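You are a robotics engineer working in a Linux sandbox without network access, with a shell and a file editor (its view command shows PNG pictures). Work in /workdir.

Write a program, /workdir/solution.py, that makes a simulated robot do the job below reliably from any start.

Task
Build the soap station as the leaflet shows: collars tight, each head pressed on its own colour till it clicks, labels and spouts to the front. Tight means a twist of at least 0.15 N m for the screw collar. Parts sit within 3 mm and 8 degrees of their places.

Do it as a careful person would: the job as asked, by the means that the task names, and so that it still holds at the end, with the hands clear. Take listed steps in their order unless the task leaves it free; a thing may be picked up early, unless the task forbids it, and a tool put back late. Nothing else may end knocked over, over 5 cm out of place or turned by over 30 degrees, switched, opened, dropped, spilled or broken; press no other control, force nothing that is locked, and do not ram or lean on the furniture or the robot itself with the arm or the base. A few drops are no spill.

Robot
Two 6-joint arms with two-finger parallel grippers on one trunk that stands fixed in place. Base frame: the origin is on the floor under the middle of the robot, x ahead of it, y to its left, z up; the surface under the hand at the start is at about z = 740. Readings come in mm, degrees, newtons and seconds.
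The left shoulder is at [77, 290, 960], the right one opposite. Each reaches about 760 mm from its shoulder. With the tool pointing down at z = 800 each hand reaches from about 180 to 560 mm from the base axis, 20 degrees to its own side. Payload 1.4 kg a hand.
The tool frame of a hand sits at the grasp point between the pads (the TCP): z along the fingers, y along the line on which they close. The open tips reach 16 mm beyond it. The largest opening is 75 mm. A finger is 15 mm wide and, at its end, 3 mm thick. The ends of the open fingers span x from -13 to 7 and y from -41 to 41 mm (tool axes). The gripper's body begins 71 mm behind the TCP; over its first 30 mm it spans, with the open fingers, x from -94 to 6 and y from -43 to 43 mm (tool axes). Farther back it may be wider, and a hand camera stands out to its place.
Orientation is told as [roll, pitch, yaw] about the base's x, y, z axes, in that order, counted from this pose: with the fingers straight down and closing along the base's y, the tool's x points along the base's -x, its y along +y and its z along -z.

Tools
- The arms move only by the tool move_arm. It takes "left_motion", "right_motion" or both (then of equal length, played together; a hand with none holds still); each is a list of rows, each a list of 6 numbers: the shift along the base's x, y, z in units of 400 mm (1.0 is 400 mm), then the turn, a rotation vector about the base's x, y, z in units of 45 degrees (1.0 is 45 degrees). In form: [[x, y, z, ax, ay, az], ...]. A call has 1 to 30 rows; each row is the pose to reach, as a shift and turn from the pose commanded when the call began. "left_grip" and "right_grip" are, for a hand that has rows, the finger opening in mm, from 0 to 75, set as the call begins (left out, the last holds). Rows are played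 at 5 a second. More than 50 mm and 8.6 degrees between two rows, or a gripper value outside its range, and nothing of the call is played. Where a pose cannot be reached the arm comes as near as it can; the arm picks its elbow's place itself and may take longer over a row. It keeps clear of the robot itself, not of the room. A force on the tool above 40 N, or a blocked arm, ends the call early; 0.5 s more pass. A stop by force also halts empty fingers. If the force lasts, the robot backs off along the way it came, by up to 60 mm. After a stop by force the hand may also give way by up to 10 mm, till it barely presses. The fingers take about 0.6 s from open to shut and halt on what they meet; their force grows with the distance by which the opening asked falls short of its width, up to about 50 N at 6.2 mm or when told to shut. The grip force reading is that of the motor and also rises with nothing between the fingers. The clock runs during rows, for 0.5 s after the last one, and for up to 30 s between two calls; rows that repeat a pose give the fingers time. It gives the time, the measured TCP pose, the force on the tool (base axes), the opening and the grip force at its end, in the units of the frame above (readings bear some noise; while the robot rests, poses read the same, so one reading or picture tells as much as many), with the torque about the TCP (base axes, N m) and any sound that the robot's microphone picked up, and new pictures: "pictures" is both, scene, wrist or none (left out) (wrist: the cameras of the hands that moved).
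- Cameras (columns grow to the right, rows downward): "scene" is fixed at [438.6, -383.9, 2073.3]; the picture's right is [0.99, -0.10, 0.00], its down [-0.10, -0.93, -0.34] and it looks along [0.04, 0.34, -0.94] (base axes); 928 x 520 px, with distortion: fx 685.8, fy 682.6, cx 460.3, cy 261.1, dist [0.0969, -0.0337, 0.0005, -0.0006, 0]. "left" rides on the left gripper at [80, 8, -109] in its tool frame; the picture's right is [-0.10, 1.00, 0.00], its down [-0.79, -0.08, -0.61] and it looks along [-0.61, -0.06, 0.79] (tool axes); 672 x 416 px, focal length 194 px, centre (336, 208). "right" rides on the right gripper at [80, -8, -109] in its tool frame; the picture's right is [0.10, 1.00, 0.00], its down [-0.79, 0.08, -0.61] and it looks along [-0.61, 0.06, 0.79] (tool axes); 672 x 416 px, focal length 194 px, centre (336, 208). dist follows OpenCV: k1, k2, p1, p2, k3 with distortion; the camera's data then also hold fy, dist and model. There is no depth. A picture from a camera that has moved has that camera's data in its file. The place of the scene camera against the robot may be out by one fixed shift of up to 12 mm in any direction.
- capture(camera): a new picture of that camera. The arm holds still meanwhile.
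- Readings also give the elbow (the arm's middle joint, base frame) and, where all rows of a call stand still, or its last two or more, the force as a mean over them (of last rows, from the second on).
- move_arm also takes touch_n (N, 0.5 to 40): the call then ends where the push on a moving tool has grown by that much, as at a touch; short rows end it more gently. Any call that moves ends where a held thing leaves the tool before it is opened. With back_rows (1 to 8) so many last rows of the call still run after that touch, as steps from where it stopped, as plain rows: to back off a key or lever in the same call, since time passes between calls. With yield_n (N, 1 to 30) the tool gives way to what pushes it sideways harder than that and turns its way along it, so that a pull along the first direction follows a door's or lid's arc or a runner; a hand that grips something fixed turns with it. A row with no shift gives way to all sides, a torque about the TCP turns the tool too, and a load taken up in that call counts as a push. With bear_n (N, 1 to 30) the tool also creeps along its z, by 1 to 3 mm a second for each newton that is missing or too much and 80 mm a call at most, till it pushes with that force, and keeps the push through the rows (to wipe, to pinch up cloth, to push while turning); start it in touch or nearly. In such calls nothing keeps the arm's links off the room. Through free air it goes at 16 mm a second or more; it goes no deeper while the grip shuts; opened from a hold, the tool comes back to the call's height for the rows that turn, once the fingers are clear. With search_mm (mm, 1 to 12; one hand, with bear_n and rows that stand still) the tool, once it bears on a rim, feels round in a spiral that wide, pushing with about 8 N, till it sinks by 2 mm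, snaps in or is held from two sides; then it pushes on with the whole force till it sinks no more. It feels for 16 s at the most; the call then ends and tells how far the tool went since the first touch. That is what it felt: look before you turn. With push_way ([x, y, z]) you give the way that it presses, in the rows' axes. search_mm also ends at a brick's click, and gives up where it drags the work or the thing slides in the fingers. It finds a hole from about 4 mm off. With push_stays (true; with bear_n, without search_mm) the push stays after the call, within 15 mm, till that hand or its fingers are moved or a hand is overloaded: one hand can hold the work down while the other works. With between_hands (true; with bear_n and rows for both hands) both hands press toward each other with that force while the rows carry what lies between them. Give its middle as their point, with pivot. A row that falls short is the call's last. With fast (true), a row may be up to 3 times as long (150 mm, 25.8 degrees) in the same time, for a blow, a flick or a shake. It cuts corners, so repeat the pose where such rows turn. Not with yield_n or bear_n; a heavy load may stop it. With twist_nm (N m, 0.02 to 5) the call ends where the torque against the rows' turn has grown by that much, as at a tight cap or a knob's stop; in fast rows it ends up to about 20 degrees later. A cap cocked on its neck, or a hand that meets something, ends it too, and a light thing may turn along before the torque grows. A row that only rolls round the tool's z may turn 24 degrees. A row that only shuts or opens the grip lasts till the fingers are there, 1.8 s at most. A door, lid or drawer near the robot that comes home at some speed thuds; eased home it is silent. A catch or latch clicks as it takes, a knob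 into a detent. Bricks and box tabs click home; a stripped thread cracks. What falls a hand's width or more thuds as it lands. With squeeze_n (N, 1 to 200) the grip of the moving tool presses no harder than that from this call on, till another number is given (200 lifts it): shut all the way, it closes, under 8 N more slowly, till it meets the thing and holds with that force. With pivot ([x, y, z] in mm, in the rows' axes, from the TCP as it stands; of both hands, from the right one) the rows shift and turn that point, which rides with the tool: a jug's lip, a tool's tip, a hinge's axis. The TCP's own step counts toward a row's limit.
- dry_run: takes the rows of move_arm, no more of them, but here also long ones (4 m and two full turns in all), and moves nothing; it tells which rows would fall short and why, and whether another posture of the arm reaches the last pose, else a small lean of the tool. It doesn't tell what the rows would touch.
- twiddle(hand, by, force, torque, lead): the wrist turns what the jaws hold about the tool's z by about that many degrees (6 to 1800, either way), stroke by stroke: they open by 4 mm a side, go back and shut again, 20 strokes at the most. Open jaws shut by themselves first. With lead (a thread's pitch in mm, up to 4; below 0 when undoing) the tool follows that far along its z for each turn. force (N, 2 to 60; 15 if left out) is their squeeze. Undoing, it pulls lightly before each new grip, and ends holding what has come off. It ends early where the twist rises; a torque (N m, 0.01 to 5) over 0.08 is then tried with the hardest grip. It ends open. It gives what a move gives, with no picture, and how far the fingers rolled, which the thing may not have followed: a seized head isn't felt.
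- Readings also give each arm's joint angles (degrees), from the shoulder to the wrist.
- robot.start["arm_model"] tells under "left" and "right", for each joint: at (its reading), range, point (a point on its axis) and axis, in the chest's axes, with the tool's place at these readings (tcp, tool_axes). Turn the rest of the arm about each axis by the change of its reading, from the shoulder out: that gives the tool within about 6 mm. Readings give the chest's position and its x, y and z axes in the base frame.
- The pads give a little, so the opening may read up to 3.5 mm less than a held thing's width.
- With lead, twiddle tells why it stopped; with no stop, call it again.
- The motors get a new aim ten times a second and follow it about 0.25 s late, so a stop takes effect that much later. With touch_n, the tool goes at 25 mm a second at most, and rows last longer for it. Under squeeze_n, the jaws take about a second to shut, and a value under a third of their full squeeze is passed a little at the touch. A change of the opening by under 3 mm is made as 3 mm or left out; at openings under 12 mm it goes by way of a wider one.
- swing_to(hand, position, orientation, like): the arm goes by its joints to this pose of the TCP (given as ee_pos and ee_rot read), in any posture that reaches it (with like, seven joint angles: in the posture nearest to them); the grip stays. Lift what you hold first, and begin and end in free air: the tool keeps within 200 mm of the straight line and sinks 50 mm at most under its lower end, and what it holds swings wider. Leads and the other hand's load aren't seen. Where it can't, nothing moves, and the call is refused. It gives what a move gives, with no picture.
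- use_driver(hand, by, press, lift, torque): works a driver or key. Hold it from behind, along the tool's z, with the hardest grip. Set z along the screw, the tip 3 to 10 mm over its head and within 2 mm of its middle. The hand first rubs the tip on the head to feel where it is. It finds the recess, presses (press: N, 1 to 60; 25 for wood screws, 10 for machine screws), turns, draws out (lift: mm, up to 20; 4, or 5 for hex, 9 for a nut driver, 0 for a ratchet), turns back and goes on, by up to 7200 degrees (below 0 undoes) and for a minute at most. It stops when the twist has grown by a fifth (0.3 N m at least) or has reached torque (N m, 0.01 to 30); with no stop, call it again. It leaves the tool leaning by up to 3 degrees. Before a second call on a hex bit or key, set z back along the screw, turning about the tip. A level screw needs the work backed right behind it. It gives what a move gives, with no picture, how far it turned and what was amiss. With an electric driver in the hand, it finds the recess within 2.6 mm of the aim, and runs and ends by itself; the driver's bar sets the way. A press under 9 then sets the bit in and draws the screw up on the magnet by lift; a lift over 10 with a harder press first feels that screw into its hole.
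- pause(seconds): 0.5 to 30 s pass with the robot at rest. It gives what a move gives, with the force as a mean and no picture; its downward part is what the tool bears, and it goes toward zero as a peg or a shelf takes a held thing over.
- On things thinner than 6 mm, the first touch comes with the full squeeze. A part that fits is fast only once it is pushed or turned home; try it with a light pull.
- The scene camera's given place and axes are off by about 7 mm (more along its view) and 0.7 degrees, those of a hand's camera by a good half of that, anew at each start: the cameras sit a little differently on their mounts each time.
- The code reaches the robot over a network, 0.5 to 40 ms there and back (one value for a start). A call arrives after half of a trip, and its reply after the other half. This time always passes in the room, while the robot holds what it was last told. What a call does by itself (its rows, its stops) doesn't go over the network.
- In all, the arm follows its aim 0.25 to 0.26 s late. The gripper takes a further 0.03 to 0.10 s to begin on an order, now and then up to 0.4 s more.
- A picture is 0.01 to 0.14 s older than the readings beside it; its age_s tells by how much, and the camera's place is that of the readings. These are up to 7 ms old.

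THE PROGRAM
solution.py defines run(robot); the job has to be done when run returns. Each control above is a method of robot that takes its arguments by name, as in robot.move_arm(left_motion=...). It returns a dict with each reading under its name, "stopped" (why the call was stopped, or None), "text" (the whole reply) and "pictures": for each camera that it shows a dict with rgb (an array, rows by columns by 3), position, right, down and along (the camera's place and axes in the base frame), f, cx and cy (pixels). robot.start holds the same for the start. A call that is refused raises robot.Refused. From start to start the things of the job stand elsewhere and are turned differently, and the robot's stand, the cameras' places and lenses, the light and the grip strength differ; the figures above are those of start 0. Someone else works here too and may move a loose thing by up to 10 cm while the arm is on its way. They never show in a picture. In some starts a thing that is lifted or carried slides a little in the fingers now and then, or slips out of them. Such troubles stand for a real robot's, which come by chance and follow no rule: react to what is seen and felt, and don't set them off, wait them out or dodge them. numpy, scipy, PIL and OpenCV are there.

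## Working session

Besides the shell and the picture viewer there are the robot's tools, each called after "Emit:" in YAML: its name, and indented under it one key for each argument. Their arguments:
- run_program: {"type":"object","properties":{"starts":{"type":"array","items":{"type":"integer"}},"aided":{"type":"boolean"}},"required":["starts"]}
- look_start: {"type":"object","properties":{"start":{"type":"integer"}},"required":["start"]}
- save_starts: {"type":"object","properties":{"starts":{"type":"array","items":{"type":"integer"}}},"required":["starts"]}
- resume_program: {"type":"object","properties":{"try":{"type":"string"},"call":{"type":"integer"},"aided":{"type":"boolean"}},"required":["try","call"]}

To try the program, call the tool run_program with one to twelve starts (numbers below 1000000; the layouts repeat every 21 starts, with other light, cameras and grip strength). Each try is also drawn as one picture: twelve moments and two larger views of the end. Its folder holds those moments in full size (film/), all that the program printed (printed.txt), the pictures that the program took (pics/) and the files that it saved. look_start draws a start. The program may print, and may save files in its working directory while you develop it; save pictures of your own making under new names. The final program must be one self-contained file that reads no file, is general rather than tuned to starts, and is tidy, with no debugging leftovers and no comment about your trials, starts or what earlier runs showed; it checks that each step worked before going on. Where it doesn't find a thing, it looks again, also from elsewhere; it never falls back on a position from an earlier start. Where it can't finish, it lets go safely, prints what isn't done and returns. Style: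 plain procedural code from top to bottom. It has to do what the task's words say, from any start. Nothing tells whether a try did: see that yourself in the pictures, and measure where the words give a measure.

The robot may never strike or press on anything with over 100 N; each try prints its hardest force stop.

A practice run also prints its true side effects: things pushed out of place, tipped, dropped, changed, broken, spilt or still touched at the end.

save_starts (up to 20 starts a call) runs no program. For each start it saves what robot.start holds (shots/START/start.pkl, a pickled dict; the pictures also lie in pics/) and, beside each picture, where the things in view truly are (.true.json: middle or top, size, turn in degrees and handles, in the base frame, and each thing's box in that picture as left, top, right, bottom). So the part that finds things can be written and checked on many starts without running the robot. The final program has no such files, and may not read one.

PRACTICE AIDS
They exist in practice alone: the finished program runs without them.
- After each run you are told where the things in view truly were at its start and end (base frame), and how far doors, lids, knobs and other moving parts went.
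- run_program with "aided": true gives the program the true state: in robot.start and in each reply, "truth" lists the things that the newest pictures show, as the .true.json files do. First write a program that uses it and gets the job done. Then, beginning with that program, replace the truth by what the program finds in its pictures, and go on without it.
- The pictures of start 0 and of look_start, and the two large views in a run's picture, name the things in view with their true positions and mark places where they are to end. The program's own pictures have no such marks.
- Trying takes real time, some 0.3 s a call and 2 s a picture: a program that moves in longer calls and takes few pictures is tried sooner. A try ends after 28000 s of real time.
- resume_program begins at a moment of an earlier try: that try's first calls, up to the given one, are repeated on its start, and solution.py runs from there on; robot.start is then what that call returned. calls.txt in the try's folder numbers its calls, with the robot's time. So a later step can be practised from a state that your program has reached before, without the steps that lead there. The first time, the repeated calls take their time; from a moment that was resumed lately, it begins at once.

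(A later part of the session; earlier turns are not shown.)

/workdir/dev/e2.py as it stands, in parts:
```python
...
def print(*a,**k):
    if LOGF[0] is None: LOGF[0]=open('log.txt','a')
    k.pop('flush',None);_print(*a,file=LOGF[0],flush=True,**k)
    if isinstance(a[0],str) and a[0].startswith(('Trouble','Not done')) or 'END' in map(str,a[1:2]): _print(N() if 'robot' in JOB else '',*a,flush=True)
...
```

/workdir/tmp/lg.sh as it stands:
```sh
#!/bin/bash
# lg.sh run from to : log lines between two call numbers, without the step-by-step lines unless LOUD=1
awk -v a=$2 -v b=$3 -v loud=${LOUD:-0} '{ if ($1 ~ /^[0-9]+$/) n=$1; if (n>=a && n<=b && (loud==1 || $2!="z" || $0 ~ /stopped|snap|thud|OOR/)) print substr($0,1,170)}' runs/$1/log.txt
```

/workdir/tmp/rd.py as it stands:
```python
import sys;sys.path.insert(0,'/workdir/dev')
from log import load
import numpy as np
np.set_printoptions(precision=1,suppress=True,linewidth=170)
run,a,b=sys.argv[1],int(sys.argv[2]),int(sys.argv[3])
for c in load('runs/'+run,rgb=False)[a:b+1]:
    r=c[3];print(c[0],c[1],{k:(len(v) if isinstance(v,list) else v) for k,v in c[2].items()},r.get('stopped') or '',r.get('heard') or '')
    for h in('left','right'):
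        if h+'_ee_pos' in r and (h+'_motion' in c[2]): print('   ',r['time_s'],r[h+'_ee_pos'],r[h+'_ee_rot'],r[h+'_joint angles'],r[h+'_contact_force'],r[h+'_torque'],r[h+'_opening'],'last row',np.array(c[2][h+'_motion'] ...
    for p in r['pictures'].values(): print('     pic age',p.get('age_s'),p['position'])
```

View /workdir/runs/039_start210/film.png

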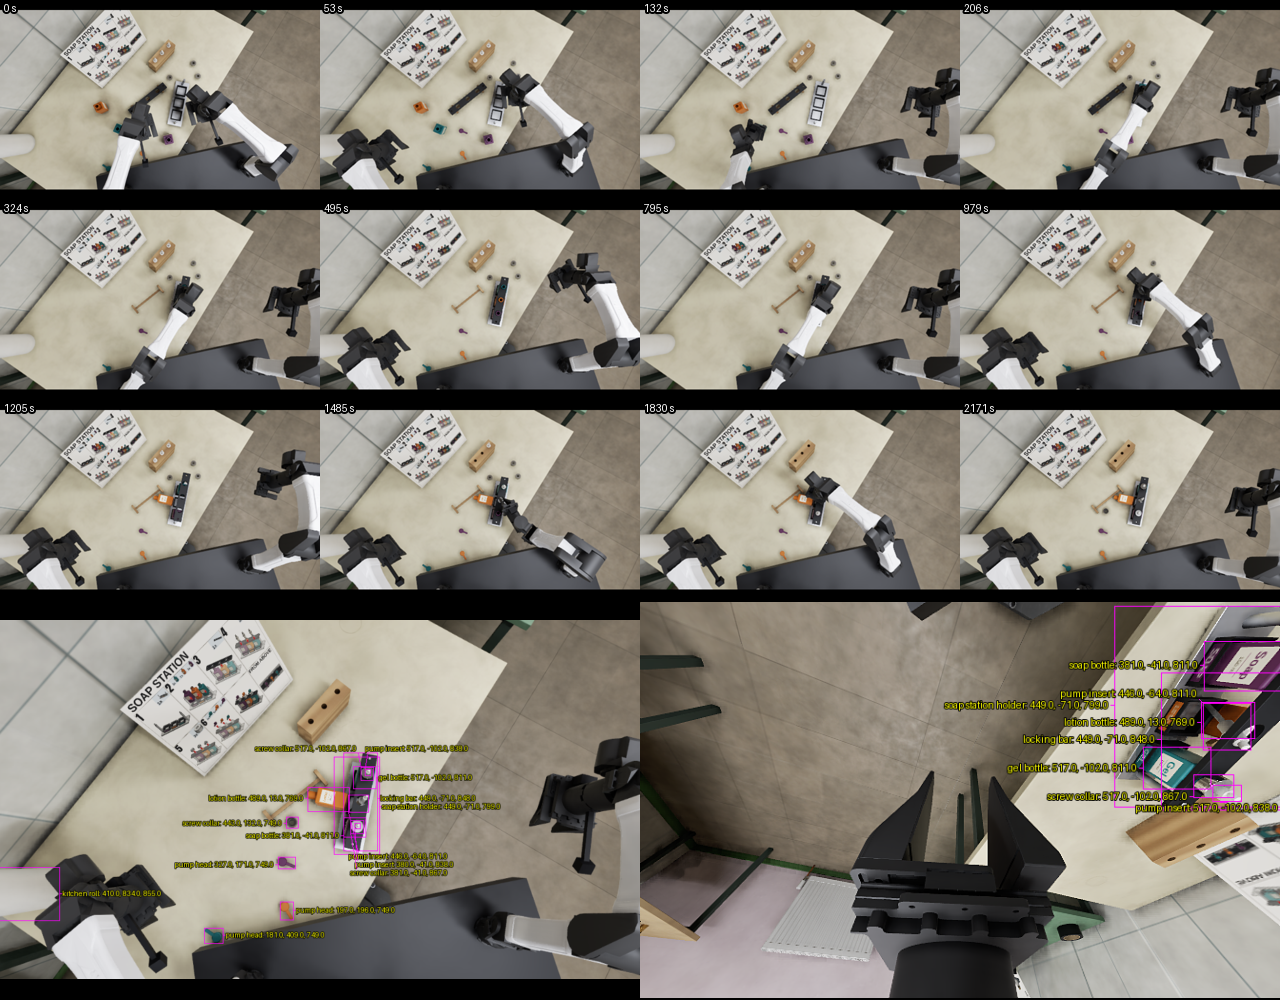

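```bash
cd /workdir; LOUD=1 tmp/lg.sh 039_start210 205 347 | grep -v " fit " | cut -c1-150 | head -110
```

```text
    205 TRUE locking bar on holder [-5.1 -3.4] foot 135.0 yaw -1 tilt 1
    HELD z 136.8 sunk 0.2
    EST bar [ -2.8  -3.  135.6] -179.8 ERR bar [2.3 0.4 0. ] lean 30
206 lower 
      207 z 158.7 lag [-1.3  0.1 -3.7] yaw 19 F [-0.3, 1.4, -3.3] Mz 0.03 op 41.5   
      208 z 157.2 lag [-1.7  1.3 -2.2] yaw 19 F [2.7, -4.1, 0.2] Mz 0.07 op 41.5   
      209 z 156.9 lag [-1.6  1.   0.5] yaw 19 F [-3.4, 3.0, -0.9] Mz 0.08 op 41.5   
      210 z 153.9 lag [-0.   0.2  0.4] yaw 19 F [3.3, -3.5, 0.7] Mz 0.06 op 41.5   
      211 z 147.2 lag [-1.2  0.9 -3.2] yaw 18 F [3.8, -3.5, -0.6] Mz 0.01 op 41.5   
      212 z 148.0 lag [ 0.2 -1.5  0.6] yaw 18 F [-6.5, 7.1, -3.0] Mz 0.01 op 41.5   
      213 z 144.3 lag [-0.1 -0.7  0.9] yaw 18 F [-0.2, -1.3, 1.1] Mz -0.04 op 41.5   
      214 z 140.5 lag [-0.7 -1.2  1.1] yaw 18 F [0.7, -0.2, 1.1] Mz -0.01 op 41.5   
      215 z 137.5 lag [-0.8 -1.3  2.1] yaw 18 F [0.4, 0.2, 0.4] Mz -0.01 op 41.5   
      216 z 133.6 lag [-0.3 -0.5  2.2] yaw 18 F [-1.1, 1.1, -0.4] Mz 0.02 op 41.5   
      217 z 130.2 lag [ 0.9 -1.   2.8] yaw 18 F [2.4, -3.3, 4.6] Mz -0.03 op 41.5   
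      218 z 129.3 lag [ 1.  -0.7  5.9] yaw 18 F [-1.5, -0.4, 6.1] Mz 0.0 op 41.5   
      219 z 130.4 lag [ 1.1 -0.7  2.1] yaw 18 F [-3.7, 3.7, -0.7] Mz 0.06 op 41.5   
    221 TRUE locking bar on holder [ 0.4 -0.9] foot 115.0 yaw -1 tilt 1
    HELD z 120.5 sunk -3.3
222 line_up [-43.6 532.9 852.1  20.9  28.3  -3.7]
    225 TRUE locking bar on holder [-4.9 40.5] foot 133.0 yaw 0 tilt 4
    HELD z 139.9 sunk 3.1
    EST bar [ -4.2  40.3 140.4] -179.7 ERR bar [1.  0.  0.8] lean 28
    229 TRUE locking bar on holder [ -0.9 -39.8] foot 143.0 yaw -1 tilt 1
    HELD z 144.9 sunk -0.2
    EST bar [  2.  -39.4 144. ] -180.0 ERR bar [2.8 0.5 0.5] lean 31
    233 TRUE locking bar on holder [-4.2 -2.9] foot 133.0 yaw -1 tilt 1
    HELD z 135.6 sunk -0.1
    EST bar [ -2.6  -2.5 134.9] -179.8 ERR bar [1.6 0.5 0.4] lean 30
234 lower 
      235 z 160.8 lag [-1.  -1.  -0.8] yaw 19 F [-4.9, 5.4, -3.0] Mz 0.04 op 41.5   
      236 z 158.0 lag [-2.6  0.6 -0.6] yaw 19 F [1.1, -3.1, -0.3] Mz 0.01 op 41.5   
      237 z 156.8 lag [-2.1  0.9  1.2] yaw 19 F [-2.8, 3.1, -1.1] Mz 0.02 op 41.5   
      238 z 152.8 lag [ 0.1 -0.3  0.2] yaw 18 F [0.1, -0.4, 0.6] Mz 0.08 op 41.5   
      239 z 147.8 lag [-0.9 -0.3 -1.8] yaw 18 F [0.7, -2.4, 1.0] Mz 0.0 op 41.5   
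      240 z 143.6 lag [-0.4  0.6 -3. ] yaw 18 F [-2.4, 2.2, -2.0] Mz 0.03 op 41.5   
      241 z 140.9 lag [-0.3  0.5 -1.7] yaw 18 F [1.5, -2.7, -0.2] Mz 0.02 op 41.5   
      242 z 138.3 lag [-0.5  0.6 -0.3] yaw 18 F [1.5, -2.4, 0.3] Mz 0.03 op 41.5   
      243 z 134.9 lag [-0.5  0.5  0.3] yaw 18 F [0.4, 0.0, -0.7] Mz 0.04 op 41.5   
      244 z 131.6 lag [-0.9  0.3  1. ] yaw 18 F [2.5, -2.8, 4.8] Mz 0.05 op 41.5   
      245 z 130.5 lag [-0.7  0.9  3.9] yaw 18 F [-4.0, 3.2, 6.1] Mz 0.04 op 41.5   
      246 z 130.0 lag [-0.9  0.7  7.4] yaw 18 F [-7.6, 6.2, 10.1] Mz 0.01 op 41.5   
      247 z 131.3 lag [-0.8  0.2  2.3] yaw 18 F [-5.5, 4.5, 4.4] Mz 0.06 op 41.5   
    249 TRUE locking bar on holder [ 1.3 -0.5] foot 118.0 yaw -1 tilt 1
    HELD z 118.9 sunk -0.6
250 line_up [-43.6 534.4 854.3  19.2  29.5   0. ]
    253 TRUE locking bar on holder [-1.8 40.8] foot 138.0 yaw 0 tilt 1
    HELD z 141.8 sunk 0.9
    EST bar [ -2.6  41.  142.5] -179.2 ERR bar [-0.7  0.1  0.9] lean 29
    257 TRUE locking bar on holder [ -1.4 -41.1] foot 142.0 yaw -1 tilt 0
    HELD z 143.6 sunk -0.2
    EST bar [  0.1 -40.3 143.2] 180.0 ERR bar [1.5 0.9 0.6] lean 30
    261 TRUE locking bar on holder [-2.8 -3.5] foot 135.0 yaw -1 tilt 1
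    HELD z 136.4 sunk 0.2
    EST bar [ -2.4  -2.3 136.3] -179.9 ERR bar [0.5 1.1 0.8] lean 30
262 lower 
      263 z 156.4 lag [-2.  -0.1 -4.9] yaw 19 F [0.1, 0.0, -3.8] Mz -0.01 op 41.5   
      264 z 156.5 lag [-1.6 -0.2 -1.8] yaw 19 F [1.7, -2.0, -0.4] Mz 0.02 op 41.5   
      265 z 155.1 lag [-1.8  0.3 -0.2] yaw 19 F [0.8, -0.9, 0.0] Mz 0.03 op 41.5   
      266 z 150.6 lag [-0.8  0.3 -1.7] yaw 19 F [3.4, -4.0, 0.4] Mz 0.05 op 41.5   
      267 z 149.5 lag [-0.6 -0.1  0.2] yaw 19 F [-1.3, 0.1, -0.7] Mz 0.02 op 41.5   
      268 z 144.4 lag [ 0.   0.6 -1.8] yaw 18 F [3.7, -4.3, -1.2] Mz 0.02 op 41.5   
      269 z 143.7 lag [-0.2  0.1  1.5] yaw 18 F [4.8, -6.0, 5.6] Mz 0.03 op 41.5   
      270 z 142.0 lag [-0.1 -0.   3.7] yaw 18 F [3.2, -4.1, 7.1] Mz 0.02 op 41.5   
      271 z 139.5 lag [0.4 0.2 5.2] yaw 18 F [2.1, -3.7, 7.7] Mz 0.05 op 41.5   
      272 z 139.1 lag [ 0.9 -0.1  0.6] yaw 18 F [-3.8, 4.2, -0.9] Mz 0.04 op 41.5   
    274 TRUE locking bar on holder [-1.8 -0.8] foot 119.0 yaw -1 tilt 3
    HELD z 126.3 sunk -0.4
275 line_up [-43.6 534.6 854.6  19.1  33.4   0.2]
    278 TRUE locking bar on holder [-3.1 41.3] foot 141.0 yaw 0 tilt 1
    HELD z 143.3 sunk -0.3
    EST bar [ -3.3  41.5 144.5] -179.1 ERR bar [-0.2  0.1  1. ] lean 33
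    282 SWING [1.5, 0.0]
    283 TRUE locking bar on holder [ -1.8 -40.2] foot 138.0 yaw -1 tilt 1
    HELD z 141.7 sunk 0.0
    EST bar [ -0.7 -39.8 141.2] 179.8 ERR bar [1.1 0.5 0.7] lean 33
    287 TRUE locking bar on holder [-3.2 -2.5] foot 133.0 yaw -1 tilt 1
    HELD z 135.1 sunk 0.0
    EST bar [ -2.8  -2.5 134.8] -179.7 ERR bar [0.5 0.  0.3] lean 33
288 lower 
      289 z 156.4 lag [-1.4  1.1 -4.3] yaw 19 F [0.8, -0.8, -3.5] Mz 0.03 op 41.5   
      290 z 155.5 lag [-1.9  1.3 -2.3] yaw 19 F [0.6, -2.0, -1.2] Mz 0.0 op 41.5   
      291 z 155.0 lag [-1.1  1.   0.3] yaw 19 F [-0.8, 0.3, 1.0] Mz 0.01 op 41.5   
      292 z 151.4 lag [-0.8  1.  -0.4] yaw 19 F [-3.8, 3.3, -0.6] Mz 0.02 op 41.5   
      293 z 146.9 lag [-0.2  0.5 -1.8] yaw 18 F [3.3, -3.5, 0.0] Mz 0.02 op 41.5   
      294 z 146.1 lag [-0.6 -0.6  0.4] yaw 19 F [-1.0, 0.6, -0.8] Mz 0.05 op 41.5   
      295 z 142.7 lag [ 0.6 -0.6  0.9] yaw 19 F [-0.8, -0.2, 0.5] Mz 0.02 op 41.5   
      296 z 138.5 lag [-0.4 -0.6  0.7] yaw 19 F [0.6, 0.5, 0.9] Mz 0.02 op 41.5   
      297 z 134.4 lag [ 0.1 -1.   0.6] yaw 19 F [1.1, -1.9, 0.0] Mz 0.03 op 41.5   
      298 z 131.4 lag [ 0.4 -1.2  1.6] yaw 19 F [0.4, -0.9, 1.2] Mz 0.01 op 41.5   
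      299 z 130.4 lag [ 0.6 -1.1  4.6] yaw 19 F [1.7, -2.3, 9.1] Mz 0.02 op 41.5   
      300 z 130.8 lag [ 0.6 -1.4  1.5] yaw 19 F [-4.6, 4.5, 2.0] Mz 0.06 op 41.5   
    302 TRUE locking bar on holder [ 1.7 -1.4] foot 118.0 yaw -1 tilt 0
    HELD z 118.7 sunk -0.3
303 line_up [-43.6 533.6 854.2  19.3  33.2  -0. ]
    306 TRUE locking bar on holder [-1.8 40.8] foot 141.0 yaw 0 tilt 1
    HELD z 144.0 sunk 0.1
    EST bar [ -2.7  40.8 145.2] -179.2 ERR bar [-0.9 -0.1  1.7] lean 33
    310 TRUE locking bar on holder [ -1.8 -40.2] foot 139.0 yaw -1 tilt 1
    HELD z 142.0 sunk 0.1
    EST bar [ -0.8 -39.4 141.6] 179.8 ERR bar [1.1 0.9 1.1] lean 33
    314 TRUE locking bar on holder [-4.2 -2.9] foot 131.0 yaw -1 tilt 1
    HELD z 134.3 sunk -0.2
    EST bar [ -3.   -2.  133.9] -179.8 ERR bar [1.2 0.9 1.3] lean 33
315 lower 
      316 z 155.8 lag [-0.7  0.6 -4.8] yaw 19 F [-0.4, -0.2, -3.4] Mz 0.04 op 41.5   
      317 z 154.5 lag [-1.8  1.1 -3.1] yaw 19 F [3.6, -4.0, -0.9] Mz 0.07 op 41.5   
      318 z 153.9 lag [-1.1  0.9 -0.7] yaw 19 F [-1.2, 1.1, 0.3] Mz 0.04 op 41.5   
      319 z 152.9 lag [-1.  -0.3  1.3] yaw 19 F [-0.1, -0.4, 0.5] Mz 0.03 op 41.5   
      320 z 146.4 lag [-0.8  0.7 -2.2] yaw 18 F [1.8, -2.2, 0.0] Mz 0.04 op 41.5   
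```

```bash
cd /workdir; tmp/lg.sh 039_start210 347 900 | grep -v -E " fit |EST|take_stock|line_up|lower|SWING" | awk '!(/TRUE locking/ && $0 !~ /foot 1[01]/)' | cut -c1-150 | head -90
```

```text
    347 TRUE locking bar on holder [-0.4  0.9] foot 102.0 yaw -1 tilt 4
Trouble: the bar does not sit right
348 state 508 s cpu 47
348 take right bar w42 [ 30.6 452.4 853.9 -48.6  13.1  -0.3] in thing [-180.   15.    0.]
    353 TRUE locking bar on holder [-0.4  0.9] foot 102.0 yaw -1 tilt 4
Trouble: the bar is no longer where it was
354 state 527 s cpu 52
354 search bar
420 take left bar w42 [-43.4 534.1 864.1  19.1  26.5  -1.7] in thing [-180.   30.    0.]
    423 TRUE locking bar on holder [-0.4  0.9] foot 102.0 yaw -1 tilt 4
    430 TRUE locking bar on holder [-0.4  0.9] foot 102.0 yaw -1 tilt 4
    509 TRUE locking bar on holder [-0.5 -1.3] foot 112.0 yaw -1 tilt 1
    536 TRUE locking bar on holder [ 1.3 -0.5] foot 118.0 yaw -1 tilt 1
    564 TRUE locking bar on holder [0.5 1.3] foot 117.0 yaw -1 tilt 1
Trouble: the bar does not go in
590 state 834 s cpu 63
590 set_down 
601 let_go 
603 take right bar w42 [ 30.6 453.9 864.3 -55.5  11.6  -1.3] in thing [-180.   15.    0.]
    608 TRUE locking bar on holder [-1.3  0.5] foot 103.0 yaw -1 tilt 0
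    615 TRUE locking bar on holder [-1.3  0.5] foot 103.0 yaw -1 tilt 0
    773 TRUE locking bar on holder [-2.7 -1.2] foot 118.0 yaw -1 tilt 3
Trouble: the bar does not go in
774 state 1067 s cpu 74
774 set_down 
787 let_go 
789 take left bar w42 [-43.5 536.7 860.   19.3  27.9  -1.4] in thing [-180.   30.    0.]
    794 TRUE locking bar on holder [0. 0.] foot 103.0 yaw -1 tilt 0
    801 TRUE locking bar on holder [0. 0.] foot 103.0 yaw -1 tilt 0
    808 TRUE locking bar on holder [0. 0.] foot 103.0 yaw -1 tilt 0
Trouble: the holder is no longer where it was
815 state 1127 s cpu 79
815 set_down 
826 let_go 
828 search holder
893 make_sure_of_front holder
893 take right bar w42 [ 30.  454.9 855.7 125.6 -14.9   1. ] in thing [  0. -15.   0.]
```

```bash
cd /workdir; tmp/lg.sh 039_start210 347 1000 | grep -v -E " fit |EST|take_stock|line_up|lower|SWING|HELD" | cut -c1-130 | head -100; ls runs/039_start210/ov | tr '\n' ' ' | cut -c1-1500
```

```text
    347 TRUE locking bar on holder [-0.4  0.9] foot 102.0 yaw -1 tilt 4
Trouble: the bar does not sit right
348 state 508 s cpu 47
348 take right bar w42 [ 30.6 452.4 853.9 -48.6  13.1  -0.3] in thing [-180.   15.    0.]
    353 TRUE locking bar on holder [-0.4  0.9] foot 102.0 yaw -1 tilt 4
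Trouble: the bar is no longer where it was
354 state 527 s cpu 52
354 search bar
420 take left bar w42 [-43.4 534.1 864.1  19.1  26.5  -1.7] in thing [-180.   30.    0.]
    423 TRUE locking bar on holder [-0.4  0.9] foot 102.0 yaw -1 tilt 4
    430 TRUE locking bar on holder [-0.4  0.9] foot 102.0 yaw -1 tilt 4
    434 TRUE locking bar on holder [-1.8 -0.8] foot 139.0 yaw -1 tilt 4
    437 TRUE locking bar on holder [-4.1 38.7] foot 136.0 yaw 0 tilt 2
    441 TRUE locking bar on holder [ -0.9 -39.8] foot 142.0 yaw -1 tilt 0
    445 TRUE locking bar on holder [-2.8 -3.5] foot 132.0 yaw -1 tilt 1
    457 TRUE locking bar on holder [ 3.5 -2.8] foot 130.0 yaw -1 tilt 0
    461 TRUE locking bar on holder [-3.2 39.1] foot 138.0 yaw 0 tilt 2
    465 TRUE locking bar on holder [ -1.8 -40.2] foot 142.0 yaw -1 tilt 0
    469 TRUE locking bar on holder [-4.2 -2.9] foot 130.0 yaw -1 tilt 1
    481 TRUE locking bar on holder [ 4.  -1.5] foot 130.0 yaw -1 tilt 0
    485 TRUE locking bar on holder [-2.7 40.4] foot 143.0 yaw 0 tilt 1
    489 TRUE locking bar on holder [ -0.5 -40.7] foot 140.0 yaw -1 tilt 1
    493 TRUE locking bar on holder [-2.8 -3.5] foot 132.0 yaw -1 tilt 1
    509 TRUE locking bar on holder [-0.5 -1.3] foot 112.0 yaw -1 tilt 1
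    513 TRUE locking bar on holder [-1.9 38.6] foot 129.0 yaw -1 tilt 5
    517 TRUE locking bar on holder [  0.4 -40.3] foot 142.0 yaw -1 tilt 0
    521 TRUE locking bar on holder [-3.8 -3.9] foot 131.0 yaw -1 tilt 1
    536 TRUE locking bar on holder [ 1.3 -0.5] foot 118.0 yaw -1 tilt 1
    540 TRUE locking bar on holder [-3.7 37.8] foot 134.0 yaw 0 tilt 3
    544 TRUE locking bar on holder [ -0.5 -40.7] foot 142.0 yaw -1 tilt 0
    548 TRUE locking bar on holder [-3.8 -3.9] foot 130.0 yaw -1 tilt 1
    564 TRUE locking bar on holder [0.5 1.3] foot 117.0 yaw -1 tilt 1
    568 TRUE locking bar on holder [-3.2 39.1] foot 136.0 yaw 0 tilt 6
    572 TRUE locking bar on holder [ -0.6 -42.9] foot 142.0 yaw -1 tilt 0
    576 TRUE locking bar on holder [-3.8 -3.9] foot 131.0 yaw -1 tilt 1
    589 TRUE locking bar on holder [ 2.5 -3.2] foot 129.0 yaw -1 tilt 1
Trouble: the bar does not go in
590 state 834 s cpu 63
590 set_down 
    593 TRUE locking bar on holder [-0.9 -0.4] foot 145.0 yaw -1 tilt 4
601 let_go 
603 take right bar w42 [ 30.6 453.9 864.3 -55.5  11.6  -1.3] in thing [-180.   15.    0.]
    608 TRUE locking bar on holder [-1.3  0.5] foot 103.0 yaw -1 tilt 0
    615 TRUE locking bar on holder [-1.3  0.5] foot 103.0 yaw -1 tilt 0
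    619 TRUE locking bar on holder [-1.3  0.5] foot 142.0 yaw 1 tilt 1
    622 TRUE locking bar on holder [-1.4 37.7] foot 139.0 yaw -1 tilt 2
    626 TRUE locking bar on holder [ -1.7 -38. ] foot 138.0 yaw -1 tilt 1
    630 TRUE locking bar on holder [ 1.7 -1.4] foot 135.0 yaw 0 tilt 1
    644 TRUE locking bar on holder [-0.8  1.8] foot 123.0 yaw 0 tilt 1
    648 TRUE locking bar on holder [-0.1 37.2] foot 138.0 yaw 0 tilt 12
    652 TRUE locking bar on holder [ -3.5 -38.8] foot 141.0 yaw -1 tilt 0
    656 TRUE locking bar on holder [-0.1 -2.2] foot 138.0 yaw -1 tilt 0
    670 TRUE locking bar on holder [-0.4  0.9] foot 125.0 yaw 0 tilt 1
    674 TRUE locking bar on holder [ 1.7 38. ] foot 140.0 yaw 0 tilt 6
    678 TRUE locking bar on holder [ -3.  -37.5] foot 142.0 yaw -1 tilt 0
    682 TRUE locking bar on holder [-0.1 -2.2] foot 138.0 yaw 0 tilt 0
    695 TRUE locking bar on holder [-3.   1.9] foot 130.0 yaw -1 tilt 1
    699 TRUE locking bar on holder [-1.4 37.7] foot 142.0 yaw 0 tilt 2
    703 TRUE locking bar on holder [ -1.7 -38. ] foot 140.0 yaw 0 tilt 1
    707 TRUE locking bar on holder [ 0.3 -3.1] foot 135.0 yaw -1 tilt 1
    721 TRUE locking bar on holder [-1.3  0.5] foot 124.0 yaw -1 tilt 1
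    725 TRUE locking bar on holder [ 0.4 38.5] foot 142.0 yaw 0 tilt 4
    729 TRUE locking bar on holder [ -3.9 -37.9] foot 142.0 yaw 0 tilt 0
    733 TRUE locking bar on holder [-0.5 -1.3] foot 139.0 yaw -1 tilt 0
    747 TRUE locking bar on holder [-1.2  2.7] foot 121.0 yaw -1 tilt 2
    751 TRUE locking bar on holder [-1.  36.8] foot 143.0 yaw -1 tilt 2
    755 TRUE locking bar on holder [ -1.3 -38.9] foot 140.0 yaw -1 tilt 1
    759 TRUE locking bar on holder [ 0.3 -3.1] foot 138.0 yaw 0 tilt 1
    773 TRUE locking bar on holder [-2.7 -1.2] foot 118.0 yaw -1 tilt 3
Trouble: the bar does not go in
774 state 1067 s cpu 74
774 set_down 
    777 TRUE locking bar on holder [ 0.4 -0.9] foot 148.0 yaw -1 tilt 2
787 let_go 
789 take left bar w42 [-43.5 536.7 860.   19.3  27.9  -1.4] in thing [-180.   30.    0.]
    794 TRUE locking bar on holder [0. 0.] foot 103.0 yaw -1 tilt 0
    801 TRUE locking bar on holder [0. 0.] foot 103.0 yaw -1 tilt 0
    808 TRUE locking bar on holder [0. 0.] foot 103.0 yaw -1 tilt 0
    812 TRUE locking bar on holder [-0.4  0.9] foot 142.0 yaw 0 tilt 1
    815 TRUE locking bar on holder [-5.4 39.2] foot 143.0 yaw 0 tilt 1
Trouble: the holder is no longer where it was
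815 state 1127 s cpu 79
815 set_down 
    818 TRUE locking bar on holder [ 4.9 -1.1] foot 143.0 yaw -1 tilt 1
826 let_go 
828 search holder
893 make_sure_of_front holder
893 take right bar w42 [ 30.  454.9 855.7 125.6 -14.9   1. ] in thing [  0. -15.   0.]
    898 TRUE locking bar on holder [15.5 -2.9] foot 130.0 yaw -1 tilt 0
    905 TRUE locking bar on holder [15.5 -2.9] foot 130.0 yaw -1 tilt 0
    909 TRUE locking bar on holder [14.8 -8.7] foot 134.0 yaw -1 tilt 11
    912 TRUE locking bar on holder [-1.7 43. ] foot 132.0 yaw -1 tilt 6
    916 TRUE locking bar on holder [ -4.  -40.1] foot 139.0 yaw 0 tilt 1
    920 TRUE locking bar on holder [-1.  -2.6] foot 132.0 yaw 0 tilt 1
    931 TRUE locking bar on holder [ 0.8 -1.8] foot 129.0 yaw 0 tilt 1
    935 TRUE locking bar on holder [-2.2 41.7] foot 141.0 yaw 0 tilt 1
    939 TRUE locking bar on holder [ -4.9 -40.5] foot 141.0 yaw 0 tilt 1
    943 TRUE locking bar on holder [-1.1 -4.9] foot 135.0 yaw 0 tilt 1
    958 TRUE locking bar on holder [-1.3  0.5] foot 106.0 yaw 0 tilt 1
958 let_go 
058.jpg 065.jpg 072.jpg 076.jpg 079.jpg 095.jpg 100.jpg 1008.jpg 1012.jpg 1018.jpg 1025.jpg 1029.jpg 103.jpg 1032.jpg 1036.jpg 1054.jpg 1058.jpg 1062.jpg 1069.jpg 1073.jpg 1077.jpg 1081.jpg 1099.jpg 110.jpg 1103.jpg 1107.jpg 1114.jpg 1118.jpg 1121.jpg 1137.jpg 114.jpg 1141.jpg 1144.jpg 118.jpg 1200.jpg 1203.jpg 1210.jpg 1214.jpg 1217.jpg 1232.jpg 1236.jpg 1239.jpg 1259.jpg 1285.jpg 1296.jpg 1310.jpg 1318.jpg 1329.jpg 1336.jpg 134.jpg 1343.jpg 1350.jpg 1354.jpg 1357.jpg 1372.jpg 1376.jpg 138.jpg 1381.jpg 1425.jpg 1429.jpg 144.jpg 1440.jpg 1451.jpg 1462.jpg 151.jpg 155.jpg 159.jpg 175.jpg 179.jpg 183.jpg 190.jpg 194.jpg 197.jpg 201.jpg 205.jpg 221.jpg 225.jpg 229.jpg 233.jpg 249.jpg 253.jpg 257.jpg 261.jpg 274.jpg 278.jpg 283.jpg 287.jpg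 302.jpg 306.jpg 310.jpg 314.jpg 329.jpg 333.jpg 336.jpg 341.jpg 347.jpg 353.jpg 423.jpg 430.jpg 434.jpg 437.jpg 441.jpg 445.jpg 457.jpg 461.jpg 465.jpg 469.jpg 481.jpg 485.jpg 489.jpg 493.jpg 509.jpg 513.jpg 517.jpg 521.jpg 536.jpg 540.jpg 544.jpg 548.jpg 564.jpg 568.jpg 572.jpg 576.jpg 589.jpg 593.jpg 608.jpg 615.jpg 619.jpg 622.jpg 626.jpg 630.jpg 644.jpg 648.jpg 652.jpg 656.jpg 670.jpg 674.jpg 678.jpg 682.jpg 695.jpg 699.jpg 703.jpg 707.jpg 721.jpg 725.jpg 729.jpg 733.jpg 747.jpg 751.jpg 755.jpg 759.jpg 773.jpg 777.jpg 794.jpg 801.jpg 808.jpg 812.jpg 815.jpg 818.jpg 898.jpg 905.jpg 909.jpg 912.jpg 916.jpg 920.jpg 931.jpg 935.jpg 939.jpg 943.jpg 958.jpg 962.jpg 966.jpg 971.jpg 978.jpg 982.jpg 985.jpg 990.jpg 
```

```bash
cd /workdir; ls runs/039_start210/im | tr '\n' ' ' | cut -c1-3000; cat dev/aid.py dev/e1.py | head -70
```

```text
000_left.png 000_right.png 000_scene.png 004_left.png 007_left.png 010_left.png 013_left.png 016_left.png 019_left.png 022_left.png 025_left.png 028_left.png 031_right.png 034_right.png 037_right.png 040_right.png 043_right.png 046_right.png 049_right.png 052_right.png 055_right.png 058_left.png 065_left.png 072_left.png 076_left.png 079_left.png 095_left.png 1008_left.png 100_left.png 1012_left.png 1018_right.png 1025_right.png 1029_right.png 1032_right.png 1036_right.png 103_left.png 1054_right.png 1058_right.png 1062_right.png 1069_right.png 1073_right.png 1077_right.png 1081_right.png 1099_right.png 1103_right.png 1107_right.png 110_left.png 1114_right.png 1118_right.png 1121_right.png 1137_right.png 1141_right.png 1144_right.png 114_left.png 118_left.png 1200_right.png 1203_right.png 1210_right.png 1214_right.png 1217_right.png 1232_right.png 1236_right.png 1239_right.png 1259_right.png 1285_right.png 1296_right.png 1310_left.png 1318_right.png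 1329_left.png 1336_left.png 1343_left.png 134_left.png 1350_left.png 1354_left.png 1357_left.png 1372_left.png 1376_left.png 1381_right.png 138_left.png 1425_right.png 1429_right.png 1440_right.png 144_right.png 1451_right.png 1462_right.png 151_right.png 155_right.png 159_right.png 175_right.png 179_right.png 183_left.png 190_left.png 194_left.png 197_left.png 201_left.png 205_left.png 221_left.png 225_left.png 229_left.png 233_left.png 249_left.png 253_left.png 257_left.png 261_left.png 274_left.png 278_left.png 283_left.png 287_left.png 302_left.png 306_left.png 310_left.png 314_left.png 329_left.png 333_left.png 336_left.png 341_right.png 347_left.png 353_right.png 358_left.png 361_left.png 364_left.png 367_left.png 370_left.png 373_left.png 376_left.png 379_left.png 382_left.png 385_right.png 388_right.png 391_right.png 394_right.png 397_right.png 400_right.png 403_right.png 406_right.png 409_right.png 412_right.png 417_left.png 420_left.png 423_left.png 430_left.png 434_left.png 437_left.png 441_left.png 445_left.png 457_left.png 461_left.png 465_left.png 469_left.png 481_left.png 485_left.png 489_left.png 493_left.png 509_left.png 513_left.png 517_left.png 521_left.png 536_left.png 540_left.png 544_left.png 548_left.png 564_left.png 568_left.png 572_left.png 576_left.png 589_left.png 593_left.png 608_right.png 615_right.png 619_right.png 622_right.png 626_right.png 630_right.png 644_right.png 648_right.png 652_right.png 656_right.png 670_right.png 674_right.png 678_right.png 682_right.png 695_right.png 699_right.png 703_right.png 707_right.png 721_right.png 725_right.png 729_right.png 733_right.png 747_right.png 751_right.png 755_right.png 759_right.png 773_right.png 777_right.png 794_left.png 801_left.png 808_left.png 812_left.png 815_left.png 818_left.png 831_left.png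 834_left.png 837_left.png 840_left.png 843_left.png 846_left.png 849_left.png 852_left.png 855_left.png 858_right.png 861_right.png 864_right.png 867_right.png 870_right.png 873_right.png 876_right.png 879_right.png 882_right.pn
import sys,os,time;sys.path.insert(0,'/workdir/dev')
from log import Log
np.set_printoptions(precision=1,suppress=True,linewidth=170)
COL={'soap':'purple','lotion':'orange','gel':'teal'}
def from_truth(ts):
    k=dict(insert=0,collar=0,head=0)
    for t in ts:
        n=t['name'];T=shift(*t['centre'][:2],t['foot_top_z'][0])@turn('z',t['yaw'])
        if n=='soap station holder': add_thing('holder','holder',T)
        elif n=='locking bar': add_thing('bar','bar',T)
        elif n=='pump holder': add_thing('block','block',T)
        elif 'bottle' in n: c=COL[n.split()[0]];add_thing(c+' bottle','bottle',T,c)
        elif n=='pump insert': k['insert']+=1;add_thing(f"insert {k['insert']}",'insert',raised(T,95.5))
        elif n=='screw collar': k['collar']+=1;add_thing(f"collar {k['collar']}",'collar',T)
        elif n=='pump head': c=COLOURS[k['head']];k['head']+=1;add_thing(c+' head','head',T@shift(y=13.2),c)
def say(tag,hand,T=None):
    r=JOB['reply'];e=''
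    if T is not None: row=as_row(T,tool(hand));e=f'err {row[:3]*400} {row[3:]*45}'
    print(JOB['robot'].n,tag,e,'F',r[hand+'_contact_force'],'M',r[hand+'_torque'],'op',r[hand+'_opening'],r[hand+'_grasp_force'],r['stopped'] or '',{k:v for k,v in r.items() if not k.startswith(('left_','right_','chest','pictures','text','stopped','truth','time_s'))} or '',flush=True)
def overlay(view,items,name,sc=2.5):
    im=np.clip(view['tones'][...,0]*190,0,255).astype(np.uint8)
    im=view['rgb'][:,:,::-1] if 'rgb' in view else np.dstack([im]*3)
    im=cv2.resize(np.ascontiguousarray(im[:300,120:560]),None,fx=sc,fy=sc,interpolation=cv2.INTER_CUBIC)
    for k,(own,others) in enumerate(items):
        for u in outline(view,own,others)['pixels']: cv2.circle(im,tuple(np.round(((u-[120,0]+.5)*sc-.5)*16).astype(int)),12,[(0,255,0),(255,255,0),(0,0,255)][k%3],-1,cv2.LINE_AA,4)
    os.makedirs('ov',exist_ok=True);cv2.imwrite(f'ov/{name}.jpg',im)
_make_view=make_view
def make_view(hand,picture):
    return dict(_make_view(hand,picture),rgb=picture['rgb'],n=getattr(JOB.get('robot'),'n',0))
def saved_truth(s):
    import json;ts={}
    for c in('scene','left','right'):
        for t in json.load(open(f'/workdir/shots/{s}/pics/000_{c}.true.json'))['things']: ts[t['name'],tuple(t['centre'])]=t
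    from_truth(ts.values())
_say=say
def say(tag,hand,T=None):
    JOB['reply']={k:v for k,v in JOB['reply'].items() if 'allow a turn' not in k};_say(tag,hand,T)
def pieces_of(thing,T): return [(T,p) for p in thing['shape']]
def fresh():
    for n,t in list(THINGS.items()):
        u=add_thing(n,t['kind'],t['pose'],t['colour']);t.update(shape=u['shape'],skin=u['skin']);THINGS[n]=t
def save_state(name):
    import pickle;pickle.dump((ARMS,THINGS,JOB['robot'].n),open('/workdir/tmp/'+name+'.pkl','wb'))
def load_state(robot,name):
    import pickle;A,T,n=pickle.load(open('/workdir/tmp/'+name+'.pkl','rb'));ARMS.update(A);THINGS.update(T);JOB.update(robot=robot,reply=robot.start);fresh()
_fit_things=fit_things
VERBOSE=[True]
def fit_things(view,members,guess,doubt,**o):
    r=_fit_things(view,members,guess,doubt,**o)
    if VERBOSE[0]:
        names=[t['name'] for t,_ in members]
        print('   ',view.get('n'),'fit',names[0],len(names),round(r['share'],2),round(r['length']),untwist(inverse(guess)@r['pose']),flush=True)
        view.setdefault('items',[]).append(([(r['in_camera']@P,p) for t,P in members for p in t['shape']],surroundings(view,names)))
        overlay(view,view['items'],f"{view['n']:03d}")
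    return r
```

```bash
cd /workdir
cat > solution.py <<'E'
def run(robot):
    s=robot.start
    print('heard',s.get('heard'),'stopped',s.get('stopped'),s['time_s'])
    for h in('left','right'): print(h,s.get(h+'_ee_pos'),s.get(h+'_ee_rot'),s.get(h+'_contact_force'),s.get(h+'_opening'))
    r=robot.capture(camera='right')
    for t in r.get('truth',[]):
        if 'head' in t['name'] or 'holder' in t['name']: print(t['name'],t['centre'],t['foot_top_z'],t['yaw'],t['tilt'])
E
sed -n 696,750p runs/038_start210/calls.txt | awk '{printf "%s:%s:%s ", $1,$2,substr($4,1,3)}'; echo; python tmp/rd.py 039_start210 613 620 | cut -c1-220; python tmp/rd.py 039_start210 428 433 | cut -c1-220; for f in runs/03[1-7]*/log.txt; do echo -n "$(basename $(dirname $f)):$(awk '/take .* bar w42/{b=1} /take .* insert/{b=0} b&&/ lower/{n++} END{print n}' $f) "; done
```

```text
696:1096.6:mov 697:1097.6:pau 698:1097.7:cap 699:1099.2:mov 700:1100.5:mov 701:1101.8:mov 702:1103.2:mov 703:1104.5:mov 704:1105.8:mov 705:1107.2:mov 706:1108.5:mov 707:1109.9:mov 708:1111.2:mov 709:1112.5:mov 710:1113.6:pau 711:1113.6:cap 712:1116.0:mov 713:1118.0:mov 714:1119.0:pau 715:1119.0:cap 716:1121.3:mov 717:1122.4:pau 718:1122.4:cap 719:1124.1:mov 720:1125.5:mov 721:1126.8:mov 722:1128.2:mov 723:1129.5:mov 724:1131.4:mov 725:1132.8:mov 726:1134.1:mov 727:1135.4:mov 728:1136.8:mov 729:1138.1:mov 730:1139.5:mov 731:1140.8:mov 732:1142.1:mov 733:1143.5:mov 734:1144.8:mov 735:1146.2:mov 736:1147.5:mov 737:1148.8:mov 738:1150.2:mov 739:1151.5:mov 740:1152.9:mov 741:1154.2:mov 742:1155.8:mov 743:1158.2:mov 744:1160.0:mov 745:1162.6:mov 746:1163.6:pau 747:1163.7:cap 748:1165.6:mov 749:1166.9:mov 750:1168.3:mov 
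613 move_arm {'right_motion': 4}  
    874.0 [452.0, -66.5, 860.5] [0.7, -11.8, -26.2] [29.7, 43.7, 0.0, 70.4, 58.7, 99.3, 55.2] [1.9, 1.5, 1.0] [0.0, 0.07, -0.05] 59.7 last row [-0.1 -0.1 -3.3 -0.  -0.  -0. ]
614 pause {'seconds': 0.5}  
615 capture {'camera': 'right'}  
     pic age 0.036 [357.5 -30.8 950.7]
616 move_arm {'right_motion': 6, 'squeeze_n': 50, 'right_grip': 0.0}  
    881.7 [451.9, -67.0, 860.3] [0.7, -11.7, -27.1] [29.6, 43.7, 0.0, 70.4, 58.9, 99.4, 56.0] [-5.4, -2.5, -0.1] [0.26, -0.3, -0.17] 42.3 last row [0. 0. 0. 0. 0. 0.]
617 move_arm {'right_motion': 6}  
    883.4 [452.6, -68.1, 902.8] [0.6, -11.6, -27.2] [29.4, 42.6, 0.0, 62.7, 67.8, 99.3, 56.0] [-2.7, -2.4, -1.1] [0.04, 0.02, -0.06] 42.6 last row [-0.7 -1.2 44.1  0.1  0.1 -0.8]
618 pause {'seconds': 0.5}  
619 capture {'camera': 'right'}  
     pic age 0.026 [359.1 -30.3 993.9]
620 move_arm {'right_motion': 6}  
    886.3 [466.2, -32.5, 902.1] [1.0, -10.9, -28.2] [32.0, 52.9, 0.0, 44.5, 76.3, 99.0, 59.6] [-7.6, -6.9, -3.2] [0.02, -0.06, 0.02] 42.6 last row [13.1 36.6 -1.8  0.8  1.1 -1.3]
428 move_arm {'left_motion': 4}  
    647.8 [452.8, -71.6, 866.3] [2.7, -26.1, -30.2] [45.1, 51.9, 0.0, 56.6, 46.9, 99.2, 13.6] [-1.4, 0.8, 0.9] [0.01, 0.03, 0.04] 58.0 last row [ 0.3  0.2 -3.2  0.   0.  -0. ]
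429 pause {'seconds': 0.5}  
430 capture {'camera': 'left'}  
     pic age 0.021 [350.8  -7.6 928.6]
431 move_arm {'left_motion': 6, 'squeeze_n': 50, 'left_grip': 0.0}  
    650.8 [453.9, -73.0, 866.2] [2.8, -26.3, -30.5] [45.2, 52.3, 0.0, 56.0, 46.9, 99.2, 13.4] [1.6, -2.1, 1.0] [-0.05, -0.14, 0.0] 41.5 last row [0. 0. 0. 0. 0. 0.]
432 move_arm {'left_motion': 6}  
    652.5 [452.6, -71.8, 905.8] [2.7, -25.6, -30.5] [45.1, 52.6, 0.0, 46.3, 56.9, 98.9, 13.3] [-0.4, -0.7, -3.1] [-0.02, -0.03, 0.02] 41.5 last row [ 0.2  0.1 43.9  0.  -0.1 -0.3]
433 pause {'seconds': 0.5}  
031_start107:2 031_start108:2 031_start112:2 031_start119:2 032_start106:3 032_start111:7 032_start113:2 032_start116: 032_start117: 032_start118:1 033_start135:1 033_start137:3 033_start138:1 033_start141:4 033_start142:2 033_start143:2 033_start145:1 033_start146:4 036_start143: 037_start147:1 037_start153:3 037_start154:2 037_start161:2 037_start164:1 037_start166:1 
```

Emit:
resume_program:
  try: "runs/038_start210"
  call: 715
  aided: true

```text
start 210: the program ran to its end; ended at 1119 s after 1 calls; force stops 0; side effects: none; picture: runs/040_start210/film.png
truly, at the start (base frame, mm): soap station holder middle [449.0, -71.0, 799.0], turned -24.0 degrees; locking bar middle [515.0, 106.0, 757.0], turned -63.0 degrees; soap bottle middle [257.0, 40.0, 799.0], turned 91.0 degrees; pump insert middle [710.0, 16.0, 808.0], turned -53.0 degrees; lotion bottle middle [513.0, 379.0, 799.0], turned 16.0 degrees; pump insert middle [746.0, -32.0, 808.0], turned -53.0 degrees; gel bottle middle [370.0, 293.0, 799.0], turned -35.0 degrees; pump insert middle [782.0, -80.0, 808.0], turned -53.0 degrees; screw collar middle [618.0, -55.0, 749.0], turned -68.0 degrees;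 pump head middle [327.0, 171.0, 749.0], turned -34.0 degrees; screw collar middle [588.0, -227.0, 749.0], turned -47.0 degrees; pump head middle [197.0, 196.0, 749.0], turned -69.0 degrees; screw collar middle [676.0, -220.0, 749.0], turned 29.0 degrees; pump head middle [181.0, 409.0, 749.0], turned 135.0 degrees; bar rest middle [515.0, 106.0, 746.0], turned -63.0 degrees
truly, at the end (base frame, mm): soap station holder middle [449.0, -71.0, 799.0], turned -24.0 degrees; locking bar middle [449.0, -70.0, 848.0], turned -24.0 degrees; soap bottle middle [380.0, -40.0, 811.0], turned -24.0 degrees; pump insert middle [518.0, -101.0, 838.0], turned -78.0 degrees; lotion bottle middle [449.0, -71.0, 811.0], turned -24.0 degrees; pump insert middle [449.0, -71.0, 838.0], turned -53.0 degrees; gel bottle middle [518.0, -101.0, 811.0], turned -24.0 degrees; pump insert middle [380.0, -40.0, 838.0], turned 120.0 degrees; screw collar middle [380.0, -40.0, 867.0], turned 80.0 degrees; pump head middle [327.0, 171.0, 749.0], turned -34.0 degrees; screw collar middle [518.0, -101.0, 867.0], turned -65.0 degrees; pump head middle [197.0, 196.0, 749.0], turned -69.0 degrees; screw collar middle [449.0, -71.0, 867.0], turned 24.0 degrees; pump head middle [511.0, -113.0, 904.0], turned -31.0 degrees; pump holder middle [746.0, -32.0, 790.0], turned -53.0 degrees; bar rest middle [515.0, 106.0, 746.0], turned -63.0 degrees
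heard None stopped None 1119.0
left [279.3, 430.1, 999.6] [2.7, 0.5, 24.5] [-0.3, -0.7, -0.7] 37.7
right [516.7, -99.4, 970.1] [1.5, -45.2, 54.7] [0.2, -0.7, -1.7] 38.0
soap station holder [449.0, -71.0, 799.0] [740.0, 859.0] -24.0 0
pump head [327.0, 171.0, 749.0] [740.0, 758.0] -34.0 0
pump head [197.0, 196.0, 749.0] [740.0, 758.0] -69.0 0
pump head [511.0, -113.0, 904.0] [892.0, 916.0] -31.0 6
pump holder [746.0, -32.0, 790.0] [740.0, 840.0] -53.0 0
```

```bash
cd /workdir; cat > solution.py <<'E'
def run(robot):
    s=robot.start
    print('heard',s.get('heard'),'stopped',s.get('stopped'),s['time_s'])
    for h in('right',): print(h,s.get(h+'_ee_pos'),s.get(h+'_ee_rot'),s.get(h+'_contact_force'),s.get(h+'_opening'),s.get(h+'_joint angles'))
    r=robot.capture(camera='right')
    for t in r.get('truth',[]):
        if 'head' in t['name'] or 'station holder' in t['name']: print(t['name'],t['centre'],t['foot_top_z'],t['yaw'],t['tilt'])
E
cd runs/038_start210/pics; python /workdir/dev/m.py /workdir/tmp/a.png 3 0.9 $(ls *.png | awk -F_ '$1+0>=766 && $1+0<=860' | sort -n | head -6)
```

```text
(no output)
```

Emit:
resume_program:
  try: "runs/038_start210"
  call: 740
  aided: true

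```text
start 210: the program ran to its end; ended at 1153 s after 1 calls; force stops 0; side effects: station gel head is still touched; picture: runs/041_start210/film.png
truly, at the start (base frame, mm): soap station holder middle [449.0, -71.0, 799.0], turned -24.0 degrees; locking bar middle [515.0, 106.0, 757.0], turned -63.0 degrees; soap bottle middle [257.0, 40.0, 799.0], turned 91.0 degrees; pump insert middle [710.0, 16.0, 808.0], turned -53.0 degrees; lotion bottle middle [513.0, 379.0, 799.0], turned 16.0 degrees; pump insert middle [746.0, -32.0, 808.0], turned -53.0 degrees; gel bottle middle [370.0, 293.0, 799.0], turned -35.0 degrees; pump insert middle [782.0, -80.0, 808.0], turned -53.0 degrees; screw collar middle [618.0, -55.0, 749.0], turned -68.0 degrees; pump head middle [327.0, 171.0, 749.0], turned -34.0 degrees; screw collar middle [588.0, -227.0, 749.0], turned -47.0 degrees; pump head middle [197.0, 196.0, 749.0], turned -69.0 degrees; screw collar middle [676.0, -220.0, 749.0], turned 29.0 degrees; pump head middle [181.0, 409.0, 749.0], turned 135.0 degrees; bar rest middle [515.0, 106.0, 746.0], turned -63.0 degrees
truly, at the end (base frame, mm): soap station holder middle [449.0, -71.0, 799.0], turned -24.0 degrees; locking bar middle [449.0, -71.0, 848.0], turned -25.0 degrees; soap bottle middle [380.0, -40.0, 811.0], turned -24.0 degrees; pump insert middle [518.0, -101.0, 838.0], turned -77.0 degrees; lotion bottle middle [449.0, -71.0, 811.0], turned -24.0 degrees; pump insert middle [449.0, -71.0, 838.0], turned -53.0 degrees; gel bottle middle [518.0, -101.0, 811.0], turned -23.0 degrees; pump insert middle [380.0, -40.0, 838.0], turned 120.0 degrees; screw collar middle [380.0, -40.0, 867.0], turned 80.0 degrees; pump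 head middle [327.0, 171.0, 749.0], turned -34.0 degrees; screw collar middle [518.0, -101.0, 867.0], turned -64.0 degrees; pump head middle [197.0, 196.0, 749.0], turned -69.0 degrees; screw collar middle [449.0, -71.0, 867.0], turned 24.0 degrees; pump head middle [512.0, -114.0, 899.0], turned -26.0 degrees; bar rest middle [515.0, 106.0, 746.0], turned -63.0 degrees; pump holder middle [746.0, -32.0, 790.0], turned -53.0 degrees
heard None stopped None 1152.9
right [511.5, -104.2, 902.0] [0.2, -31.3, 63.7] [-5.1, -1.6, 35.2] 26.1 [19.4, 36.6, 0.0, 75.6, 44.5, 68.5, -39.9]
soap station holder [449.0, -71.0, 799.0] [740.0, 859.0] -24.0 0
pump head [327.0, 171.0, 749.0] [740.0, 758.0] -34.0 0
pump head [197.0, 196.0, 749.0] [740.0, 758.0] -69.0 0
pump head [512.0, -114.0, 899.0] [887.0, 912.0] -26.0 7
```

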